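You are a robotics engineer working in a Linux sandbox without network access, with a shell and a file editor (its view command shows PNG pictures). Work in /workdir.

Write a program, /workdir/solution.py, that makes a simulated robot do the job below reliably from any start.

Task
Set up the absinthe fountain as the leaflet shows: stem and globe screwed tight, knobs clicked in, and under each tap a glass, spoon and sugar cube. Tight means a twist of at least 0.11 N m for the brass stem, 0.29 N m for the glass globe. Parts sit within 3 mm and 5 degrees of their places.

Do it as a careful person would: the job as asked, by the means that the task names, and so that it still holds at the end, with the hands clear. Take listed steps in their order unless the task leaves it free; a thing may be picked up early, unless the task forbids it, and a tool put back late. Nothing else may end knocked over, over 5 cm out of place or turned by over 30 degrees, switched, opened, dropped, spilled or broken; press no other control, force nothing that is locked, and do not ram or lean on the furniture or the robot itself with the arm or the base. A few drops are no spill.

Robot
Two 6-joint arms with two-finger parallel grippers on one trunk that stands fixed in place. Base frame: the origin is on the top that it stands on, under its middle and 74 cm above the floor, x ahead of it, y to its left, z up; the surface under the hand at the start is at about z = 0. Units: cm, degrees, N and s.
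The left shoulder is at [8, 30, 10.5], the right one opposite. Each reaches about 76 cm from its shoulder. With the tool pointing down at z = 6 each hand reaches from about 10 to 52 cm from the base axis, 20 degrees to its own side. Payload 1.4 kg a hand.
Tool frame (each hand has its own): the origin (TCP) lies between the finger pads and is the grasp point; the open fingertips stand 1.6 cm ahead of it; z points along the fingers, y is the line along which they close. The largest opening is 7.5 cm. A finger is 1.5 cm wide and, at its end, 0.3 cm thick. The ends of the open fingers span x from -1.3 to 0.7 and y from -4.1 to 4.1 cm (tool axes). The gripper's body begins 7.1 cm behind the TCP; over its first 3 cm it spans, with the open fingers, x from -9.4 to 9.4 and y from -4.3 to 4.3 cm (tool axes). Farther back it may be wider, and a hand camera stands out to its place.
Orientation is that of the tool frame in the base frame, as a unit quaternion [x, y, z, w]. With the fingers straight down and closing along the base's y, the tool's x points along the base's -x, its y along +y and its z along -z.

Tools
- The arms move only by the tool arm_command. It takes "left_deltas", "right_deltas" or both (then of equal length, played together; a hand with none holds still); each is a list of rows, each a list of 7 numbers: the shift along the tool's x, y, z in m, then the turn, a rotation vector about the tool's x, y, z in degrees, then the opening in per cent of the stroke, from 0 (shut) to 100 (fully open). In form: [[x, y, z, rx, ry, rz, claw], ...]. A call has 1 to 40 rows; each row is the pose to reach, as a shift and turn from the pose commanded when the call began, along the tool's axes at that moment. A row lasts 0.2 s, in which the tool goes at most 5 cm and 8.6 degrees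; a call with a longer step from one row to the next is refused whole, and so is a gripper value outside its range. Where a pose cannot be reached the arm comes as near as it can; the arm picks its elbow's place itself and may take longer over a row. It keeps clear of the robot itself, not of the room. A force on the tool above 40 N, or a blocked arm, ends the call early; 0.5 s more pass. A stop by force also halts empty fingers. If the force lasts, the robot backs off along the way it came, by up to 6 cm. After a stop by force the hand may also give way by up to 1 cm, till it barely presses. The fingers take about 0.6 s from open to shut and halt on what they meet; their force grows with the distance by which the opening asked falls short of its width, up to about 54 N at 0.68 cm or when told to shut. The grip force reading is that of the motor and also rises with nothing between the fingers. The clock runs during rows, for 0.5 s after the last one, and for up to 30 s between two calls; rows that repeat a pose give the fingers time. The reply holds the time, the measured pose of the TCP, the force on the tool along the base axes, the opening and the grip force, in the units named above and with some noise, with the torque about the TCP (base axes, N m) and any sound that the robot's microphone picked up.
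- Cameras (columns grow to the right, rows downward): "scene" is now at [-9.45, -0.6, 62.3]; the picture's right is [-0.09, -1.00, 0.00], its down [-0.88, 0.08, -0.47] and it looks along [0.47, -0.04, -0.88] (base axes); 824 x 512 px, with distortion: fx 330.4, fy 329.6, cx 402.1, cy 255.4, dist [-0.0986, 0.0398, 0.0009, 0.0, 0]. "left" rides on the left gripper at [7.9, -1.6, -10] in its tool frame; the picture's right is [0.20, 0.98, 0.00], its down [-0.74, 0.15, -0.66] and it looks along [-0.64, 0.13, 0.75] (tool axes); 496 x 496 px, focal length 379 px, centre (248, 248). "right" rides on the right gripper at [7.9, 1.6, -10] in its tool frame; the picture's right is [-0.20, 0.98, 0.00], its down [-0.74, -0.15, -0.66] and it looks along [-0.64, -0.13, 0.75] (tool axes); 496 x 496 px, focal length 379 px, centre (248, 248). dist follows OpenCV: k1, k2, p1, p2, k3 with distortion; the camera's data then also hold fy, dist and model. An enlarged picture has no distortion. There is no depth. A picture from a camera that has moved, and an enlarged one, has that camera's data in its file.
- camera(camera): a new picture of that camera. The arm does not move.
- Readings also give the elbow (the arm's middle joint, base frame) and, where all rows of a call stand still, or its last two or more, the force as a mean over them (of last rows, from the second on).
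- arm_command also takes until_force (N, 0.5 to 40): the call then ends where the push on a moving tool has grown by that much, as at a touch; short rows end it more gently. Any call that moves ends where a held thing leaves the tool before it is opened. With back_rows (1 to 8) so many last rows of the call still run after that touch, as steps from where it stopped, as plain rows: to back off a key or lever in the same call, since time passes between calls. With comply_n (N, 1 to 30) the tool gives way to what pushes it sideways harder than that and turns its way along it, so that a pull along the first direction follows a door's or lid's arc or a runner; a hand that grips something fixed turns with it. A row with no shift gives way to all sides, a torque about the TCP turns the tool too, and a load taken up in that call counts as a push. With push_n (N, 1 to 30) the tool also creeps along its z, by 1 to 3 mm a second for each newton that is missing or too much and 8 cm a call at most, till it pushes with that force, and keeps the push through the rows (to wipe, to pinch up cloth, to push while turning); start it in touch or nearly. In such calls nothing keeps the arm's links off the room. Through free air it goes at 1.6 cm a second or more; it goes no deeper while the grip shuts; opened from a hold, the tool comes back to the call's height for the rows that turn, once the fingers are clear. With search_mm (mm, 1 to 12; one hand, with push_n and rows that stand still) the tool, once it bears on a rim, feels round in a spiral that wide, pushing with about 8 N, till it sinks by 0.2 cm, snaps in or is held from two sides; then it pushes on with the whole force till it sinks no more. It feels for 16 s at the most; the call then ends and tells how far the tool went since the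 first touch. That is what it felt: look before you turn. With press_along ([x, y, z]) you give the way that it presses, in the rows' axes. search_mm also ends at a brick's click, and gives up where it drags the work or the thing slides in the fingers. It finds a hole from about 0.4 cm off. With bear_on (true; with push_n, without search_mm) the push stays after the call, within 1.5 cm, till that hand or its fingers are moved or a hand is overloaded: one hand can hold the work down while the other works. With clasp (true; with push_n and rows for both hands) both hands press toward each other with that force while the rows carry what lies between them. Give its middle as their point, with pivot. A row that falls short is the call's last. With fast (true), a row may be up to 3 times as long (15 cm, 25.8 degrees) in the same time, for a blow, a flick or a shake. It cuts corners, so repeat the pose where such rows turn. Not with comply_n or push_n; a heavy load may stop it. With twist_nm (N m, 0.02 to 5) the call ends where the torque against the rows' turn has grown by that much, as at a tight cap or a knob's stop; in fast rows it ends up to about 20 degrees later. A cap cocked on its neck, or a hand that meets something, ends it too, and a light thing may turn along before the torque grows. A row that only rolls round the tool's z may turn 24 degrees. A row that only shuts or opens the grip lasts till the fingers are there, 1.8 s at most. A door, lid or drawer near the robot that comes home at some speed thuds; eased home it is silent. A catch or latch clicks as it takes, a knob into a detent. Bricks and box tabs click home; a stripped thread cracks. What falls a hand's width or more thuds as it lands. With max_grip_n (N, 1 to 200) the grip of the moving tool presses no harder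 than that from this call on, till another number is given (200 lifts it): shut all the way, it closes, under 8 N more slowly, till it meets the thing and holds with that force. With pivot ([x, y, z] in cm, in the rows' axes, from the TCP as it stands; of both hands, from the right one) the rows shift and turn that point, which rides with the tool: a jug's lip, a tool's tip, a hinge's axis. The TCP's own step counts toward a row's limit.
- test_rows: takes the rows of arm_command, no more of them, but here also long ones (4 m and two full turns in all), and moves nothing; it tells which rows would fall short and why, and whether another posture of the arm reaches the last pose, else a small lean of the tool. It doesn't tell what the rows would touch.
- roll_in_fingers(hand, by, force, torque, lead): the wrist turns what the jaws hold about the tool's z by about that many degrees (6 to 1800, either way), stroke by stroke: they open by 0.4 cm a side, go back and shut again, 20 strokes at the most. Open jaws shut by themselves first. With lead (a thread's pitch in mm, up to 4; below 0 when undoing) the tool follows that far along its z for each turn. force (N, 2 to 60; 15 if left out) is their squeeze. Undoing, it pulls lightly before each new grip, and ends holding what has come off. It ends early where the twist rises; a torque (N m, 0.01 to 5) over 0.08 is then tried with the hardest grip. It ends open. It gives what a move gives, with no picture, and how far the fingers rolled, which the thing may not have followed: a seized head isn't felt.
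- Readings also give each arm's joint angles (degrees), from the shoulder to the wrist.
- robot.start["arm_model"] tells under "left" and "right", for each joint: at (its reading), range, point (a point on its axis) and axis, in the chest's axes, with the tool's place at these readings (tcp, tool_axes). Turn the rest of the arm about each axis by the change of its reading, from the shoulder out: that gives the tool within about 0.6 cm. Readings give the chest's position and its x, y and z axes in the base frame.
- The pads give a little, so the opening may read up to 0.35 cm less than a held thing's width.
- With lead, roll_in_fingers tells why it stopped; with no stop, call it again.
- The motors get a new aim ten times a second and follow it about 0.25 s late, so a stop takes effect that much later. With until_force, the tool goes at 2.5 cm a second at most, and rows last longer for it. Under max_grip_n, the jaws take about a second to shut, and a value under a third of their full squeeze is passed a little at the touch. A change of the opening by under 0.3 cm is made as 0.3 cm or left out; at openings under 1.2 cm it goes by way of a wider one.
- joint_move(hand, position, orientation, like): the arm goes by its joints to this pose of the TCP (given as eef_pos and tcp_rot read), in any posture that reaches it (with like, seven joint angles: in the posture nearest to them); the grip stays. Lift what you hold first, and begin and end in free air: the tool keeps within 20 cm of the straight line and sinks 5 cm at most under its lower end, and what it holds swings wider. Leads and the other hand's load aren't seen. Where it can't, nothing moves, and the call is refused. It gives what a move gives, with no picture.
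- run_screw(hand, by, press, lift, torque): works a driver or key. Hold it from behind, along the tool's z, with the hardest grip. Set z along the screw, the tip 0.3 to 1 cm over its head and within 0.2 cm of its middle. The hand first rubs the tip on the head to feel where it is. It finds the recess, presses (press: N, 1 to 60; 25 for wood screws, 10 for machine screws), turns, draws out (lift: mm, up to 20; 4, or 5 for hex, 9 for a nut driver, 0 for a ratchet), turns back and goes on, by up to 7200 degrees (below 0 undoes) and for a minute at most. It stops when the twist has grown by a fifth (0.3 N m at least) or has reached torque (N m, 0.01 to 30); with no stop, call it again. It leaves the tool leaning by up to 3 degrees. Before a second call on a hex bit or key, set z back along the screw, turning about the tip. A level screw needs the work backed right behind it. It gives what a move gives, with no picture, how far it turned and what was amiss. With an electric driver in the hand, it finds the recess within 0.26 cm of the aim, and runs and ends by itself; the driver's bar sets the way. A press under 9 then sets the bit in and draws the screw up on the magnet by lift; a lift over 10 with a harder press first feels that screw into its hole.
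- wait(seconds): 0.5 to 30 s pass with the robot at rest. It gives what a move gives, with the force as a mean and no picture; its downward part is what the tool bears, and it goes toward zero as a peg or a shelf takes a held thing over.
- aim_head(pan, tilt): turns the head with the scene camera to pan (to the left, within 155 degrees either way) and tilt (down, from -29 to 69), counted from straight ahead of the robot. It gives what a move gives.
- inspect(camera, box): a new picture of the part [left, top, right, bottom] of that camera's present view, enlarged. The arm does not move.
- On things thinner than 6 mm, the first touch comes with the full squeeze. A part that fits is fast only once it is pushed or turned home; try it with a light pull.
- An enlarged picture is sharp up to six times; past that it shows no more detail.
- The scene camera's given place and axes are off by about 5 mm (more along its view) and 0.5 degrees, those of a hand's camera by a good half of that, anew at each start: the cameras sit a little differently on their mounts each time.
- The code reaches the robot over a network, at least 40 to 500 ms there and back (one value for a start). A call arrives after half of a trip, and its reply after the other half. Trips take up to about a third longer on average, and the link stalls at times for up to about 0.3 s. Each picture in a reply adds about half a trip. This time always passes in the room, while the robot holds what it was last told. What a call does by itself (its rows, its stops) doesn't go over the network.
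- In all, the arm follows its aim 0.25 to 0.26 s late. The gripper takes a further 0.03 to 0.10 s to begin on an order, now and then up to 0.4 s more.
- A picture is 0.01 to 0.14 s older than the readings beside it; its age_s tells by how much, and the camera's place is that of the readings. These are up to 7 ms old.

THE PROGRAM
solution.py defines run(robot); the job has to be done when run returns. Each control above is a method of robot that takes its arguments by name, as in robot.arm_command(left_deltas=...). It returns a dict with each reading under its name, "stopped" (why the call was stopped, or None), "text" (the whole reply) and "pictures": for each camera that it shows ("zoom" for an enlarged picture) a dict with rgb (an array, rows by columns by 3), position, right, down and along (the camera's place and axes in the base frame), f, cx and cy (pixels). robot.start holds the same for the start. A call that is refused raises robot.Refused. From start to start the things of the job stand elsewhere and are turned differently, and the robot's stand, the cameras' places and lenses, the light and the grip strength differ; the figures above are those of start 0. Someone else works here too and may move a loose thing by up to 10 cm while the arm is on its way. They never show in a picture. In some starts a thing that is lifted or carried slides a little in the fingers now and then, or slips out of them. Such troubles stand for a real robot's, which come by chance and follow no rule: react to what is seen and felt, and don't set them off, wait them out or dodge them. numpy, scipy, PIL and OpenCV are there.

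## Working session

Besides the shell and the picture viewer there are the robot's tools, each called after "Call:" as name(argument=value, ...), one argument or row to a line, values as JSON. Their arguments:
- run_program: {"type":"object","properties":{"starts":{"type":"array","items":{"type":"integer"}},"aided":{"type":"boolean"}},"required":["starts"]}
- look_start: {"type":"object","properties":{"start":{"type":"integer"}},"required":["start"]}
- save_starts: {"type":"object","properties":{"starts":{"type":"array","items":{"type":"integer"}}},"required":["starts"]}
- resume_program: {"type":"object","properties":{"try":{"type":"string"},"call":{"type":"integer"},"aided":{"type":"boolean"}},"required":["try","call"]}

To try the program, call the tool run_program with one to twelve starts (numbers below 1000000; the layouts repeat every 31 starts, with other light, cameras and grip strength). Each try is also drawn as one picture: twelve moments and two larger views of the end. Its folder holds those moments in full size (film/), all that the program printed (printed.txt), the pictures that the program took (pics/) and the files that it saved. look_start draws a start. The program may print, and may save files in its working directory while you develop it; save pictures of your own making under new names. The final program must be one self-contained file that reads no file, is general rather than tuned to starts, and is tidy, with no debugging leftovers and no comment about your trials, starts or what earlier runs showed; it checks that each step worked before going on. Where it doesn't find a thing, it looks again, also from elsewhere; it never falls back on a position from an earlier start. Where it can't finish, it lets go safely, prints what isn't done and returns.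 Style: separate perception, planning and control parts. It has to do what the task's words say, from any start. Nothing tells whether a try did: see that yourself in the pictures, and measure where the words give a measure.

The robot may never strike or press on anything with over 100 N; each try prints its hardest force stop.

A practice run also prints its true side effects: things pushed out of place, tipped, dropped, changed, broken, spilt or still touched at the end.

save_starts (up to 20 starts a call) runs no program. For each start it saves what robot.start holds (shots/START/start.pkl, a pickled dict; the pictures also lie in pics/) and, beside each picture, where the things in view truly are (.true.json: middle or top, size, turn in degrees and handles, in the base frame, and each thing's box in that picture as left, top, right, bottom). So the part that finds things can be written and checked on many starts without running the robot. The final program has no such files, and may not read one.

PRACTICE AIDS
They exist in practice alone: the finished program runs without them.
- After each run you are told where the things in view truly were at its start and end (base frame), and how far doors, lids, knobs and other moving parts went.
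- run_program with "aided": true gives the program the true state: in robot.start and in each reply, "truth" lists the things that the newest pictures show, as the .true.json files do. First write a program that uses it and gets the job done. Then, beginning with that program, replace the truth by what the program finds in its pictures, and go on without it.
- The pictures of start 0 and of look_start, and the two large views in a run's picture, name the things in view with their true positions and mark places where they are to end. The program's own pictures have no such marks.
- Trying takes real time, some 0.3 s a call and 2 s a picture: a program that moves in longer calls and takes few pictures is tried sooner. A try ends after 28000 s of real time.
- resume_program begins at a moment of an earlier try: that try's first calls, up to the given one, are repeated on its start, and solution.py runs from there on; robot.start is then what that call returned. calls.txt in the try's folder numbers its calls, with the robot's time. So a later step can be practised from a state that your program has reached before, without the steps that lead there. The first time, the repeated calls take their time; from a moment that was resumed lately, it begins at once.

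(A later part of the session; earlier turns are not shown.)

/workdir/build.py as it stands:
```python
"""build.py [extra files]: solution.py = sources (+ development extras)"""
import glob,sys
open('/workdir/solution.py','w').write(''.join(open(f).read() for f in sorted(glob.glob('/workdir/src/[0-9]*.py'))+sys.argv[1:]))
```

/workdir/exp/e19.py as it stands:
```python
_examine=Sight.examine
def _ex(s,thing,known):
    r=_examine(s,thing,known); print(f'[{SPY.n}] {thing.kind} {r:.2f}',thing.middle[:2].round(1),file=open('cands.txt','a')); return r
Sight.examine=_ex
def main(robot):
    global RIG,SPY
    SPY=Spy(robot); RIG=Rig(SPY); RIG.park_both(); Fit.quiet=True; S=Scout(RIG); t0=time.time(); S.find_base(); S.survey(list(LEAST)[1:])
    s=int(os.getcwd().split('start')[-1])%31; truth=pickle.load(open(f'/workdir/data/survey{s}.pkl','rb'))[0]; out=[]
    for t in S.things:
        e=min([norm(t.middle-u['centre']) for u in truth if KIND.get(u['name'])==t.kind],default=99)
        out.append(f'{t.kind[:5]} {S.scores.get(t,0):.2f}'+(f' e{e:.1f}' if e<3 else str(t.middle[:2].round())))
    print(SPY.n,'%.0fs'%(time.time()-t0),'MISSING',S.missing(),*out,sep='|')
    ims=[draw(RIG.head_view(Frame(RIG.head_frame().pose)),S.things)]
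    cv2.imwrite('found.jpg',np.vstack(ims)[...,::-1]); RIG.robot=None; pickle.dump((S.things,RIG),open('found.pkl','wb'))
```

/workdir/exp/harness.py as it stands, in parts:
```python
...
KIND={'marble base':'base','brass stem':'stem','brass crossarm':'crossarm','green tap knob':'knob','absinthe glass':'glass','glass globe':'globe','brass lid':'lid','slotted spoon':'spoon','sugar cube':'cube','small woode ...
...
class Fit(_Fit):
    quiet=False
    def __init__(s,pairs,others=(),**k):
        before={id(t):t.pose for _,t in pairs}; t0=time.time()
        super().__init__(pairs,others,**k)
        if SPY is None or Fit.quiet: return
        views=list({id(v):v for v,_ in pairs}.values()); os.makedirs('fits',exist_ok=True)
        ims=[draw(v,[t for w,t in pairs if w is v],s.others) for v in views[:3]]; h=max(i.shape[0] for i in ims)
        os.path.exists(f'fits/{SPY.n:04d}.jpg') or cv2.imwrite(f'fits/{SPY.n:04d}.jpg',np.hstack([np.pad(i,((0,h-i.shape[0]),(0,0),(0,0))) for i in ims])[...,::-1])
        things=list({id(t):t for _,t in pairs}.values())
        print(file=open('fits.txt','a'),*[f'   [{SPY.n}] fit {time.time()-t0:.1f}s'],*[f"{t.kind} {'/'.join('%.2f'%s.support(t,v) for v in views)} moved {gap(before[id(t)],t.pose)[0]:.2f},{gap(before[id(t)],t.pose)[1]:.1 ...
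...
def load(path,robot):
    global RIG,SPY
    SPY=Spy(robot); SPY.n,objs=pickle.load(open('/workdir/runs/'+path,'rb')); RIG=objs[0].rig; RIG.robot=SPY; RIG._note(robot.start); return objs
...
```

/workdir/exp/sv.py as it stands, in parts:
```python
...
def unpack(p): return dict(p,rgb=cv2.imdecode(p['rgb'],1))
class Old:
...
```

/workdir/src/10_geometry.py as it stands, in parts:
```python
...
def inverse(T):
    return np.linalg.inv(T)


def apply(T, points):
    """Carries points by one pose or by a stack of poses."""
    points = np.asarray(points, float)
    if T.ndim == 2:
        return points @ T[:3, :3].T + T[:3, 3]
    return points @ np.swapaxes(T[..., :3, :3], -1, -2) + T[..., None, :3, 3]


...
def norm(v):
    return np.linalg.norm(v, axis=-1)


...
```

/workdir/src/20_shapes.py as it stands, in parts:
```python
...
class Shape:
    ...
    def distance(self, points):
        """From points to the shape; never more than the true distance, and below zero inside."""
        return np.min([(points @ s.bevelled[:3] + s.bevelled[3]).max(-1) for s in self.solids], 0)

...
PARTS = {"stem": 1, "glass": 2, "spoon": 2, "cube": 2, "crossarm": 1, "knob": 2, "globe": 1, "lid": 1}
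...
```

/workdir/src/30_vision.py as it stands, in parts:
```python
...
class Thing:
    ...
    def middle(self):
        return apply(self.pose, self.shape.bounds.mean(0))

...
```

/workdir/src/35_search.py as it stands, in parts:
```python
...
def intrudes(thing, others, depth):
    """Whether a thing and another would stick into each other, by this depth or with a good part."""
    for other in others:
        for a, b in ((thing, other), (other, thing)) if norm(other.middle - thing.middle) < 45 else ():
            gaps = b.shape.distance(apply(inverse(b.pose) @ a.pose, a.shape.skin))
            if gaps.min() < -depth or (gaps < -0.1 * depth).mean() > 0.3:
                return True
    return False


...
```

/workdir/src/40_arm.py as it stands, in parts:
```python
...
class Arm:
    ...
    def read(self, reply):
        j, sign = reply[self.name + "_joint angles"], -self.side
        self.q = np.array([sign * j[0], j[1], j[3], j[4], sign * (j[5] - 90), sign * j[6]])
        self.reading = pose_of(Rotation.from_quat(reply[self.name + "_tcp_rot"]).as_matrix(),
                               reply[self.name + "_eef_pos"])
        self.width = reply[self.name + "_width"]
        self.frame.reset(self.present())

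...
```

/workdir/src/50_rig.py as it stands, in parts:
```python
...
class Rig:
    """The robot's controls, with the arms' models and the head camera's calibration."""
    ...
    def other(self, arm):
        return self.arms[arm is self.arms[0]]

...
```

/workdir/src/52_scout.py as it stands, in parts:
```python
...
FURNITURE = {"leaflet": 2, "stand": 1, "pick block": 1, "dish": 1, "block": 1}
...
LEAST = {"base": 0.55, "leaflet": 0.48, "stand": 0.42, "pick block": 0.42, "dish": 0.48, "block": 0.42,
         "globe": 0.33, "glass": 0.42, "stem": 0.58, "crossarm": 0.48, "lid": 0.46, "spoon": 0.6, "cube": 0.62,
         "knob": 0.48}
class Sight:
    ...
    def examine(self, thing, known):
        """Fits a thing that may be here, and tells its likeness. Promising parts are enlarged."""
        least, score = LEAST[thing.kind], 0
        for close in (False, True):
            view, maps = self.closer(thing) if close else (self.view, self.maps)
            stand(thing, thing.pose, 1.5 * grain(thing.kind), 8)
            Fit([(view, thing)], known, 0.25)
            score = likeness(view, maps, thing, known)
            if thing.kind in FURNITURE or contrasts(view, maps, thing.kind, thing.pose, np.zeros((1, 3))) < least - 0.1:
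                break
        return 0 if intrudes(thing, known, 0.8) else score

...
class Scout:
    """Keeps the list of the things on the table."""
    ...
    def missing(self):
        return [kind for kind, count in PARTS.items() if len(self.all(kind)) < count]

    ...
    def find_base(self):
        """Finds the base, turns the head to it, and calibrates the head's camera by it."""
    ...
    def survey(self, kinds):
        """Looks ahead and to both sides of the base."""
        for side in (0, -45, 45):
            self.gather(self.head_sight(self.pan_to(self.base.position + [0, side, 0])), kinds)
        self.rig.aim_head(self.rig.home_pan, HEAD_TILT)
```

```bash
cd /workdir; sed -i 's/def __init__(s,pairs,others=(),\*\*k):/def __init__(s,pairs,others=(),*a,**k):/; s/super().__init__(pairs,others,\*\*k)/super().__init__(pairs,others,*a,**k)/' exp/harness.py
cat > exp/c6.py <<'E'
from sv import *
class FakeRobot:
    class Refused(Exception): pass
    def __init__(s,n):
        s.O=Old(n); s.k=1; st=pickle.load(open(f'/workdir/shots/{n}/start.pkl','rb')); s.start=dict(s.O.reply,pictures=st['pictures']); s.start['head pan, tilt']=(99,0); s.n=0
    def aim_head(s,pan,tilt): s.k=int(np.clip(round(pan/55)+1,0,2)); return dict(s.O.reply,**{'head pan, tilt':(pan,tilt)})
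    def camera(s,camera): return {'pictures':{'scene':s.O.data[s.k][1]}}
    def inspect(s,camera,box):
        s.n+=1; d=s.O.data[s.k]
        if box[2]-box[0]>330: return {'pictures':{'zoom':unpack(d[2])}}
        i=int(np.clip(round(((box[0]+box[2])/2-150)/262),0,2)); j=int(np.clip(round(((box[1]+box[3])/2-93)/163),0,2)); return {'pictures':{'zoom':unpack(d[3][3*i+j])}}
for n in map(int,sys.argv[1:]):
    R=FakeRobot(n); rig=Rig(R); S=Scout(rig); t0=time.time(); S.find_base(); S.survey(list(LEAST)[1:]); out=[]
    for t in S.things:
        e=min([norm(t.middle-u['centre']) for u in R.O.truth if KIND.get(u['name'])==t.kind],default=99)
        out.append(f'{t.kind[:5]} {S.scores.get(t,0):.2f}'+(f' e{e:.1f}' if e<3 else str(t.middle[:2].round())))
    print(n,R.n,'%.0fs'%(time.time()-t0),'MISSING',S.missing(),*out,sep='|')
E
ls shots/0; PYTHONPATH=$PYTHONPATH:exp:. python exp/c6.py 3 9
```

```text
pics
start.pklTraceback (most recent call last):
  File "/workdir/exp/c6.py", line 13, in <module>
    R=FakeRobot(n); rig=Rig(R); S=Scout(rig); t0=time.time(); S.find_base(); S.survey(list(LEAST)[1:]); out=[]
                                                              ~~~~~~~~~~~^^
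  File "/workdir/src/52_scout.py", line 112, in find_base
    self.gather(self.head_sight(pan), ["base"])
                ~~~~~~~~~~~~~~~^^^^^
  File "/workdir/src/52_scout.py", line 79, in head_sight
    return Sight(rig.head_view(frame), functools.partial(rig.head_view, frame))
                 ~~~~~~~~~~~~~^^^^^^^
  File "/workdir/src/50_rig.py", line 160, in head_view
    picture = self._enlarged("scene", self.head_picture, frame.world, points, margin)
  File "/workdir/src/50_rig.py", line 156, in _enlarged
    return self.call("inspect", camera=camera, box=[int(round(v)) for v in (*low, *high)])["pictures"]["zoom"]
           ~~~~~~~~~^^^^^^^^^^^^^^^^^^^^^^^^^^^^^^^^^^^^^^^^^^^^^^^^^^^^^^^^^^^^^^^^^^^^^^
  File "/workdir/src/50_rig.py", line 33, in call
    reply = getattr(self.robot, control)(**arguments)
  File "/workdir/exp/c6.py", line 10, in inspect
    if box[2]-box[0]>330: return {'pictures':{'zoom':unpack(d[2])}}
       ~~~^^^
IndexError: list index out of range
```

```bash
cd /workdir; sed -i "s/return {'pictures':{'scene':s.O.data\[s.k\]\[1\]}}/return {'pictures':{'scene':unpack(s.O.data[s.k][1])}}/" exp/c6.py; PYTHONPATH=$PYTHONPATH:exp:. python exp/c6.py 3 9
```

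```text
Traceback (most recent call last):
  File "/workdir/exp/c6.py", line 13, in <module>
    R=FakeRobot(n); rig=Rig(R); S=Scout(rig); t0=time.time(); S.find_base(); S.survey(list(LEAST)[1:]); out=[]
                                                              ~~~~~~~~~~~^^
  File "/workdir/src/52_scout.py", line 114, in find_base
    raise Setback("the base was not found")
dev.Setback: the base was not found
```

```bash
cd /workdir; cat >> exp/c6.py <<'E'
E
sed -i 's/^for n in map/if os.environ.get("V"):\n    _e=Sight.examine\n    def ex(s,t,k):\n        r=_e(s,t,k); print("   ",t.kind,round(r,2),t.middle,len(s.enlarged)); return r\n    Sight.examine=ex\nfor n in map/' exp/c6.py; V=1 PYTHONPATH=$PYTHONPATH:exp:. python exp/c6.py 3 2>&1 | head -20
```

```text
    base 0.5 [32.15 -6.24  2.68] 1
    base 0.31 [60.43 -0.25  2.7 ] 2
    base 0.27 [ 33.03 -15.91   2.7 ] 2
    base 0.33 [ 66.41 -25.91   2.7 ] 3
    base 0.3 [31.98 -6.56  2.68] 1
    base 0.37 [ 66.92 -25.46   2.7 ] 2
    base 0.34 [59.08  0.06  2.7 ] 3
    base 0.3 [ 58.3  -14.75   2.7 ] 3
    base 0.47 [32.55 -6.04  2.67] 1
    base 0.39 [60.02 -0.23  2.7 ] 2
    base 0.35 [28.06 97.95  2.7 ] 2
    base 0.4 [36.31 98.4   2.7 ] 3
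Traceback (most recent call last):
  File "/workdir/exp/c6.py", line 18, in <module>
    R=FakeRobot(n); rig=Rig(R); S=Scout(rig); t0=time.time(); S.find_base(); S.survey(list(LEAST)[1:]); out=[]
                                                              ~~~~~~~~~~~^^
  File "/workdir/src/52_scout.py", line 114, in find_base
    raise Setback("the base was not found")
dev.Setback: the base was not found
```

```bash
cd /workdir; python - <<'E'
p='/workdir/src/52_scout.py'; s=open(p).read()
s=s.replace("if thing.kind in FURNITURE or contrasts","if thing.kind not in PARTS or contrasts")
open(p,'w').write(s)
E
V=1 PYTHONPATH=$PYTHONPATH:exp:. python exp/c6.py 3 2>&1 | tail -70 | cut -c1-700
```

```text
    base 0.59 [32.17 -6.32  2.69] 0
    base 0.46 [59.53 -0.22  2.7 ] 0
    base 0.27 [ 33.03 -15.91   2.7 ] 0
    base 0.41 [ 66.64 -26.01   2.7 ] 0
    leaflet 0.6 [64.66 -7.57 13.25] 0
    leaflet 0.45 [ 70.37 -23.12  13.25] 0
    leaflet 0.43 [60.62 -6.5  13.25] 0
    leaflet 0.4 [72.04  6.28 13.25] 0
    leaflet 0 [61.12 -6.68 13.25] 0
    leaflet 0.0 [52.52 75.76 13.25] 0
    leaflet 0.29 [68.9  75.06 13.25] 0
    leaflet 0.0 [58.57 78.   13.25] 0
    stand 0.17 [ 42.77 -88.99   1.6 ] 0
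    stand 0.28 [ 39.19 -88.13   1.6 ] 0
    stand 0.0 [56.64 94.06  1.6 ] 0
    stand 0.26 [ 37.59 -86.17   1.6 ] 0
    pick block 0.37 [35.4  53.06  6.6 ] 0
    pick block 0.23 [38.07 53.09  6.6 ] 0
    pick block 0.21 [ 47.09 -33.03   6.6 ] 0
    pick block 0.2 [41.57 53.07  6.6 ] 0
    dish 0.67 [45.6  -2.36  0.4 ] 0
    dish 0.31 [ 31.2 -85.2   0.4] 0
    dish 0.0 [31.84 86.39  0.4 ] 0
    dish 0.27 [ 27.15 -82.5    0.4 ] 0
    block 0.59 [ 40.77 -31.6    1.  ] 0
    block 0.38 [33.03 52.71  1.  ] 0
    block 0.34 [30.29 52.73  1.  ] 0
    block 0.35 [37.92 52.71  1.  ] 0
    globe 0.47 [46.18 15.43  5.6 ] 1
    globe 0.21 [  6.32 -23.13   5.6 ] 1
    globe 0.24 [ 6.47 23.21  5.6 ] 2
    globe 0.16 [ 50.13 -16.51   5.6 ] 2
    glass 0.71 [26.21 34.36  5.02] 3
    glass 0.72 [25.49 15.13  5.02] 3
    stem 0.92 [ 22.92 -20.92   1.51] 4
    crossarm 0.89 [ 35.05 -46.76   1.5 ] 5
    lid 0.92 [37.16 31.91  1.9 ] 5
    spoon 0.92 [ 43.26 -18.22   1.7 ] 5
    spoon 0.92 [ 43.26 -18.22   1.7 ] 5
    cube 0.89 [45.25 -0.16  1.2 ] 6
    cube 0.85 [46.17 -4.48  1.2 ] 7
    knob 0.82 [ 15.75 -10.28   0.87] 8
    knob 0.82 [ 15.75 -10.28   0.87] 8
    stand 0.11 [  3.86 -71.38   1.6 ] 0
    stand 0.12 [ 10.4  -71.29   1.6 ] 0
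    stand 0.26 [ 18.94 -73.78   1.6 ] 0
    stand 0.08 [ 13.8  -71.17   1.6 ] 0
    pick block 0 [ 37.88 -23.41   6.6 ] 0
    pick block 0 [ 45.25 -40.73   6.6 ] 0
    pick block 0 [ 47.42 -30.01   6.6 ] 0
    pick block 0 [ 48.32 -37.61   6.6 ] 0
    globe 0.45 [46.02 15.13  5.6 ] 1
    globe 0.29 [  6.09 -23.84   5.6 ] 2
    globe 0.18 [ 33.13 -14.52   7.72] 3
    globe 0.23 [41.11 -2.76  5.6 ] 3
    leaflet 0.47 [60.59 91.8  13.25] 0
    leaflet 0.41 [67.94 84.65 13.25] 0
    leaflet 0.0 [64.09 80.66 13.25] 0
    leaflet 0.0 [64.17 80.7  13.25] 0
    stand 0.31 [29.7  77.11  1.6 ] 0
    stand 0.31 [29.7  77.06  1.6 ] 0
    stand 0.24 [51.76 80.87  1.6 ] 0
    stand 0.28 [29.8  87.36  1.6 ] 0
    globe 0.48 [45.94 15.69  5.6 ] 1
    globe 0.1 [ 6.02 23.93  5.6 ] 2
    globe 0.13 [ 48.09 -14.57   5.6 ] 2
    globe 0.14 [ 33.08 -12.33   7.72] 2
3|18|20s|MISSING|[]|base 0.59 e0.4|leafl 0.60[65. -8.]|dish 0.67[46. -2.]|block 0.59 e0.3|glass 0.71 e0.4|glass 0.72 e0.4|stem 0.92 e0.3|cross 0.89 e0.3|lid 0.92 e0.5|spoon 0.92 e0.4|spoon 0.92 e0.4|cube 0.89 e0.5|cube 0.85 e0.4|knob 0.82 e0.3|knob 0.82 e0.3|rest 0.00 e2.6|globe 0.48 e0.4
```

```bash
cd /workdir; python - <<'E'
p='/workdir/src/35_search.py'; s=open(p).read()
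s=s.replace('''        for a, b in ((thing, other), (other, thing)) if norm(other.middle - thing.middle) < 45 else ():
            gaps = b.shape.distance(apply(inverse(b.pose) @ a.pose, a.shape.skin))
            if gaps.min() < -depth or (gaps < -0.1 * depth).mean() > 0.3:
''','''        apart = norm(other.middle - thing.middle)
        for a, b in ((thing, other), (other, thing)) if apart < 45 else ():
            gaps = b.shape.distance(apply(inverse(b.pose) @ a.pose, a.shape.skin))
            if gaps.min() < -depth or (gaps < -0.1 * depth).mean() > 0.3 or (a.kind == b.kind and apart < 1.4):
''')
open(p,'w').write(s)
E
PYTHONPATH=$PYTHONPATH:exp:. python exp/c6.py 3 9 2>&1 | tail -70 | cut -c1-700; python build.py exp/harness.py exp/e19.py
```

```text
3|18|21s|MISSING|[]|base 0.59 e0.4|leafl 0.60[65. -8.]|dish 0.67[46. -2.]|block 0.59 e0.3|glass 0.71 e0.4|glass 0.72 e0.4|stem 0.92 e0.3|cross 0.89 e0.3|lid 0.92 e0.5|spoon 0.92 e0.4|spoon 0.92 e0.4|cube 0.89 e0.5|cube 0.85 e0.4|knob 0.82 e0.3|knob 0.87 e0.3|rest 0.00 e0.2|globe 0.48 e0.4
9|21|21s|MISSING|[]|base 0.71 e0.4|leafl 0.59[64. -8.]|dish 0.70 e0.6|block 0.62 e0.4|globe 0.45 e0.4|glass 0.76 e0.4|glass 0.59 e0.4|stem 0.92 e0.4|cross 0.89 e0.5|lid 0.90 e0.6|spoon 0.92 e0.5|spoon 0.92 e0.5|cube 0.87 e0.6|cube 0.79 e0.6|knob 0.90 e0.4|knob 0.86 e0.3|rest 0.00 e0.6|leafl 0.56[ 71. 100.]|stand 0.49[29. 85.]
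```

Call:
run_program(
  starts=[0,6,11,4],
  aided=true,
)

```text
start 0: the program ran to its end; ended at 63 s after 33 calls; force stops 0; side effects: none; picture: runs/040_start0/film.png
truly, at the start (base frame, cm): marble base middle [24.1, -12.0, 2.6], turned 123.0 degrees; brass lid middle [44.0, 15.3, 1.9], turned 40.0 degrees; absinthe glass middle [26.5, 36.5, 5.0], turned -99.0 degrees; slotted spoon middle [43.4, -19.4, 1.7], turned -15.0 degrees; sugar cube middle [44.3, 3.2, 1.2], turned -74.0 degrees; absinthe glass middle [35.3, 25.8, 5.0], turned -146.0 degrees; slotted spoon middle [49.1, -20.9, 1.7], turned -15.0 degrees; sugar cube middle [45.8, -0.9, 1.2], turned -64.0 degrees; brass stem middle [54.3, -35.9, 1.5], turned 14.0 degrees; green tap knob middle [34.2, -41.8, 0.9], turned 171.0 degrees; green tap knob middle [42.7, -7.8, 0.9], turned 90.0 degrees; glass globe middle [31.7, 11.8, 5.6], turned -153.0 degrees; small wooden block middle [40.5, -31.5, 1.0], turned 0.0 degrees; spoon rest middle [46.6, -18.9, 0.8], turned -105.0 degrees; pick block middle [33.5, 51.0, 1.3], turned 0.0 degrees; cocktail pick middle [25.5, 51.0, 6.9], turned 90.0 degrees
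truly, at the end (base frame, cm): marble base middle [24.1, -12.0, 2.6], turned 123.0 degrees; brass crossarm middle [19.5, -43.5, 1.5], turned 134.0 degrees; brass lid middle [44.0, 15.3, 1.9], turned 40.0 degrees; absinthe glass middle [26.5, 36.5, 5.0], turned -99.0 degrees; slotted spoon middle [43.4, -19.4, 1.7], turned -15.0 degrees; sugar cube middle [44.3, 3.2, 1.2], turned -74.0 degrees; absinthe glass middle [35.3, 25.8, 5.0], turned -146.0 degrees; slotted spoon middle [49.1, -20.9, 1.7], turned -15.0 degrees; sugar cube middle [45.8, -0.9, 1.2], turned -64.0 degrees; brass stem middle [54.3, -35.9, 1.5], turned 14.0 degrees; green tap knob middle [34.2, -41.8, 0.9], turned 171.0 degrees; green tap knob middle [42.7, -7.8, 0.9], turned 90.0 degrees; glass globe middle [31.7, 11.8, 5.6], turned -153.0 degrees
32|47s|MISSING|[]|base 0.88 e0.3|leafl 0.60[65. -9.]|dish 0.79[45.  1.]|block 0.62 e0.1|globe 0.49 e0.6|glass 0.71 e0.8|glass 0.76 e0.8|stem 0.91 e0.2|cross 0.78 e0.1|lid 0.75 e0.7|spoon 0.85 e0.3|spoon 0.82 e0.2|cube 0.83 e0.5|knob 0.88 e0.1|knob 0.73 e0.4|rest 0.00 e0.0|cube 0.80 e1.1

start 6: the program ran to its end; ended at 25 s after 13 calls; force stops 0; side effects: none; picture: runs/040_start6/film.png
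truly, at the start (base frame, cm): marble base middle [29.9, 18.0, 2.6], turned -94.0 degrees; brass crossarm middle [52.6, -12.8, 1.5], turned -164.0 degrees; brass lid middle [29.4, 61.1, 1.9], turned -78.0 degrees; absinthe glass middle [12.2, 17.8, 5.0], turned 169.0 degrees; slotted spoon middle [44.1, 10.3, 1.7], turned -7.0 degrees; sugar cube middle [43.4, 37.4, 1.2], turned -90.0 degrees; absinthe glass middle [23.5, 49.1, 5.0], turned -62.0 degrees; slotted spoon middle [49.8, 9.6, 1.7], turned -7.0 degrees; sugar cube middle [43.8, 33.1, 1.2], turned -80.0 degrees; brass stem middle [18.1, -5.4, 1.5], turned 19.0 degrees; green tap knob middle [30.6, -0.9, 0.9], turned -108.0 degrees; green tap knob middle [34.3, -8.1, 0.9], turned -40.0 degrees; sugar dish middle [43.6, 35.2, 0.4], turned -85.0 degrees; spoon rest middle [47.1, 11.3, 0.8], turned -97.0 degrees; fountain leaflet middle [63.6, 22.0, 13.3], turned -90.0 degrees; small wooden block middle [40.5, -1.5, 1.0], turned 0.0 degrees
truly, at the end (base frame, cm): marble base middle [29.9, 18.0, 2.6], turned -94.0 degrees; brass crossarm middle [52.6, -12.8, 1.5], turned -164.0 degrees; brass lid middle [29.4, 61.1, 1.9], turned -78.0 degrees; absinthe glass middle [12.2, 17.8, 5.0], turned 169.0 degrees; slotted spoon middle [44.1, 10.3, 1.7], turned -7.0 degrees; sugar cube middle [43.4, 37.4, 1.2], turned -90.0 degrees; absinthe glass middle [23.5, 49.1, 5.0], turned -62.0 degrees; slotted spoon middle [49.8, 9.6, 1.7], turned -7.0 degrees; sugar cube middle [43.8, 33.1, 1.2], turned -80.0 degrees; brass stem middle [18.1, -5.4, 1.5], turned 19.0 degrees; green tap knob middle [30.6, -0.9, 0.9], turned -108.0 degrees; green tap knob middle [34.3, -8.1, 0.9], turned -40.0 degrees; glass globe middle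 [44.7, 57.4, 5.6], turned 30.0 degrees
  at run 2208
  at main 2222
  at find_base 1819
FAILED Setback('the base was not found')
   [13] checkpoint crash

start 11: the program ran to its end; ended at 48 s after 33 calls; force stops 0; side effects: none; picture: runs/040_start11/film.png
truly, at the start (base frame, cm): marble base middle [23.2, -50.1, 2.6], turned 0.0 degrees; brass crossarm middle [12.1, -72.8, 1.5], turned 146.0 degrees; brass lid middle [53.3, -18.5, 1.9], turned 2.0 degrees; absinthe glass middle [28.3, -8.3, 5.0], turned -173.0 degrees; sugar cube middle [41.4, -29.5, 1.2], turned -63.0 degrees; absinthe glass middle [21.3, -34.8, 5.0], turned -119.0 degrees; slotted spoon middle [49.5, -57.5, 1.7], turned 1.0 degrees; sugar cube middle [43.7, -33.2, 1.2], turned -53.0 degrees; brass stem middle [31.9, -65.3, 1.5], turned 175.0 degrees; green tap knob middle [23.8, -90.4, 0.9], turned 73.0 degrees; green tap knob middle [13.8, -61.0, 0.9], turned -143.0 degrees; glass globe middle [26.3, -19.4, 5.6], turned -164.0 degrees; sugar dish middle [42.6, -31.4, 0.4], turned -58.0 degrees; black stand middle [29.5, 35.0, 1.6], turned -90.0 degrees; cocktail pick middle [41.5, 11.0, 6.9], turned 90.0 degrees; cocktail pick middle [37.5, 11.0, 6.9], turned 90.0 degrees
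truly, at the end (base frame, cm): marble base middle [23.2, -50.1, 2.6], turned 0.0 degrees; brass lid middle [53.3, -18.5, 1.9], turned 2.0 degrees; absinthe glass middle [28.3, -8.3, 5.0], turned -173.0 degrees; slotted spoon middle [43.7, -57.6, 1.7], turned 1.0 degrees; sugar cube middle [41.4, -29.5, 1.2], turned -63.0 degrees; absinthe glass middle [21.3, -34.8, 5.0], turned -119.0 degrees; slotted spoon middle [49.5, -57.5, 1.7], turned 1.0 degrees; sugar cube middle [43.7, -33.2, 1.2], turned -53.0 degrees; brass stem middle [31.9, -65.3, 1.5], turned 175.0 degrees; glass globe middle [26.3, -19.4, 5.6], turned -164.0 degrees
32|46s|MISSING|['crossarm', 'knob']|base 0.55 e0.3|leafl 0.59[ 64. -52.]|dish 0.81 e0.3|globe 0.48 e0.3|glass 0.75 e0.3|glass 0.75 e0.4|stem 0.91 e0.3|lid 0.80 e0.5|spoon 0.81 e0.4|spoon 0.80 e0.4|cube 0.78 e0.4|cube 0.77 e0.4|rest 0.00[ 47. -56.]|leafl 0.61[74. 60.]|stand 0.50[29. 35.]|pick  0.58[35. 12.]|block 0.51[ 41. -72.]

start 4: the program ran to its end; ended at 50 s after 31 calls; force stops 0; side effects: none; picture: runs/040_start4/film.png
truly, at the start (base frame, cm): marble base middle [20.1, -7.5, 2.6], turned 108.0 degrees; brass crossarm middle [40.7, -51.2, 1.5], turned 34.0 degrees; brass lid middle [20.8, 29.0, 1.9], turned 180.0 degrees; absinthe glass middle [18.7, 18.3, 5.0], turned 47.0 degrees; slotted spoon middle [44.6, -21.0, 1.7], turned -6.0 degrees; sugar cube middle [37.2, 3.7, 1.2], turned -110.0 degrees; absinthe glass middle [31.8, 17.4, 5.0], turned -47.0 degrees; slotted spoon middle [50.3, -21.7, 1.7], turned -6.0 degrees; sugar cube middle [36.0, -0.6, 1.2], turned -100.0 degrees; brass stem middle [22.8, -33.8, 1.5], turned -27.0 degrees; green tap knob middle [25.9, -26.3, 0.9], turned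 -82.0 degrees; green tap knob middle [34.5, -10.2, 0.9], turned -144.0 degrees; glass globe middle [47.5, 21.1, 5.6], turned -19.0 degrees; small wooden block middle [40.5, -31.5, 1.0], turned 0.0 degrees; spoon rest middle [47.6, -20.0, 0.8], turned -96.0 degrees; pick block middle [33.5, 51.0, 1.3], turned 0.0 degrees
truly, at the end (base frame, cm): marble base middle [20.1, -7.5, 2.6], turned 108.0 degrees; brass crossarm middle [40.7, -51.2, 1.5], turned 34.0 degrees; brass lid middle [20.8, 29.0, 1.9], turned 180.0 degrees; absinthe glass middle [18.7, 18.3, 5.0], turned 47.0 degrees; slotted spoon middle [44.6, -21.0, 1.7], turned -6.0 degrees; sugar cube middle [37.2, 3.7, 1.2], turned -110.0 degrees; absinthe glass middle [31.8, 17.4, 5.0], turned -47.0 degrees; slotted spoon middle [50.3, -21.7, 1.7], turned -6.0 degrees; sugar cube middle [36.0, -0.6, 1.2], turned -100.0 degrees; brass stem middle [22.8, -33.8, 1.5], turned -27.0 degrees; green tap knob middle [25.9, -26.3, 0.9], turned -82.0 degrees; green tap knob middle [34.5, -10.2, 0.9], turned -144.0 degrees; glass globe middle [47.5, 21.1, 5.6], turned -19.0 degrees
30|43s|MISSING|[]|base 0.68 e0.7|leafl 0.58[ 64. -10.]|dish 0.67[36.  1.]|globe 0.52 e0.6|glass 0.67 e0.5|glass 0.71 e0.6|stem 0.91 e0.7|cross 0.76 e0.8|lid 0.88 e0.5|spoon 0.83 e0.6|spoon 0.84 e0.7|cube 0.88 e0.6|cube 0.79 e0.7|knob 0.89 e0.7|knob 0.77 e0.6|rest 0.00 e0.6|block 0.60 e0.7
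```

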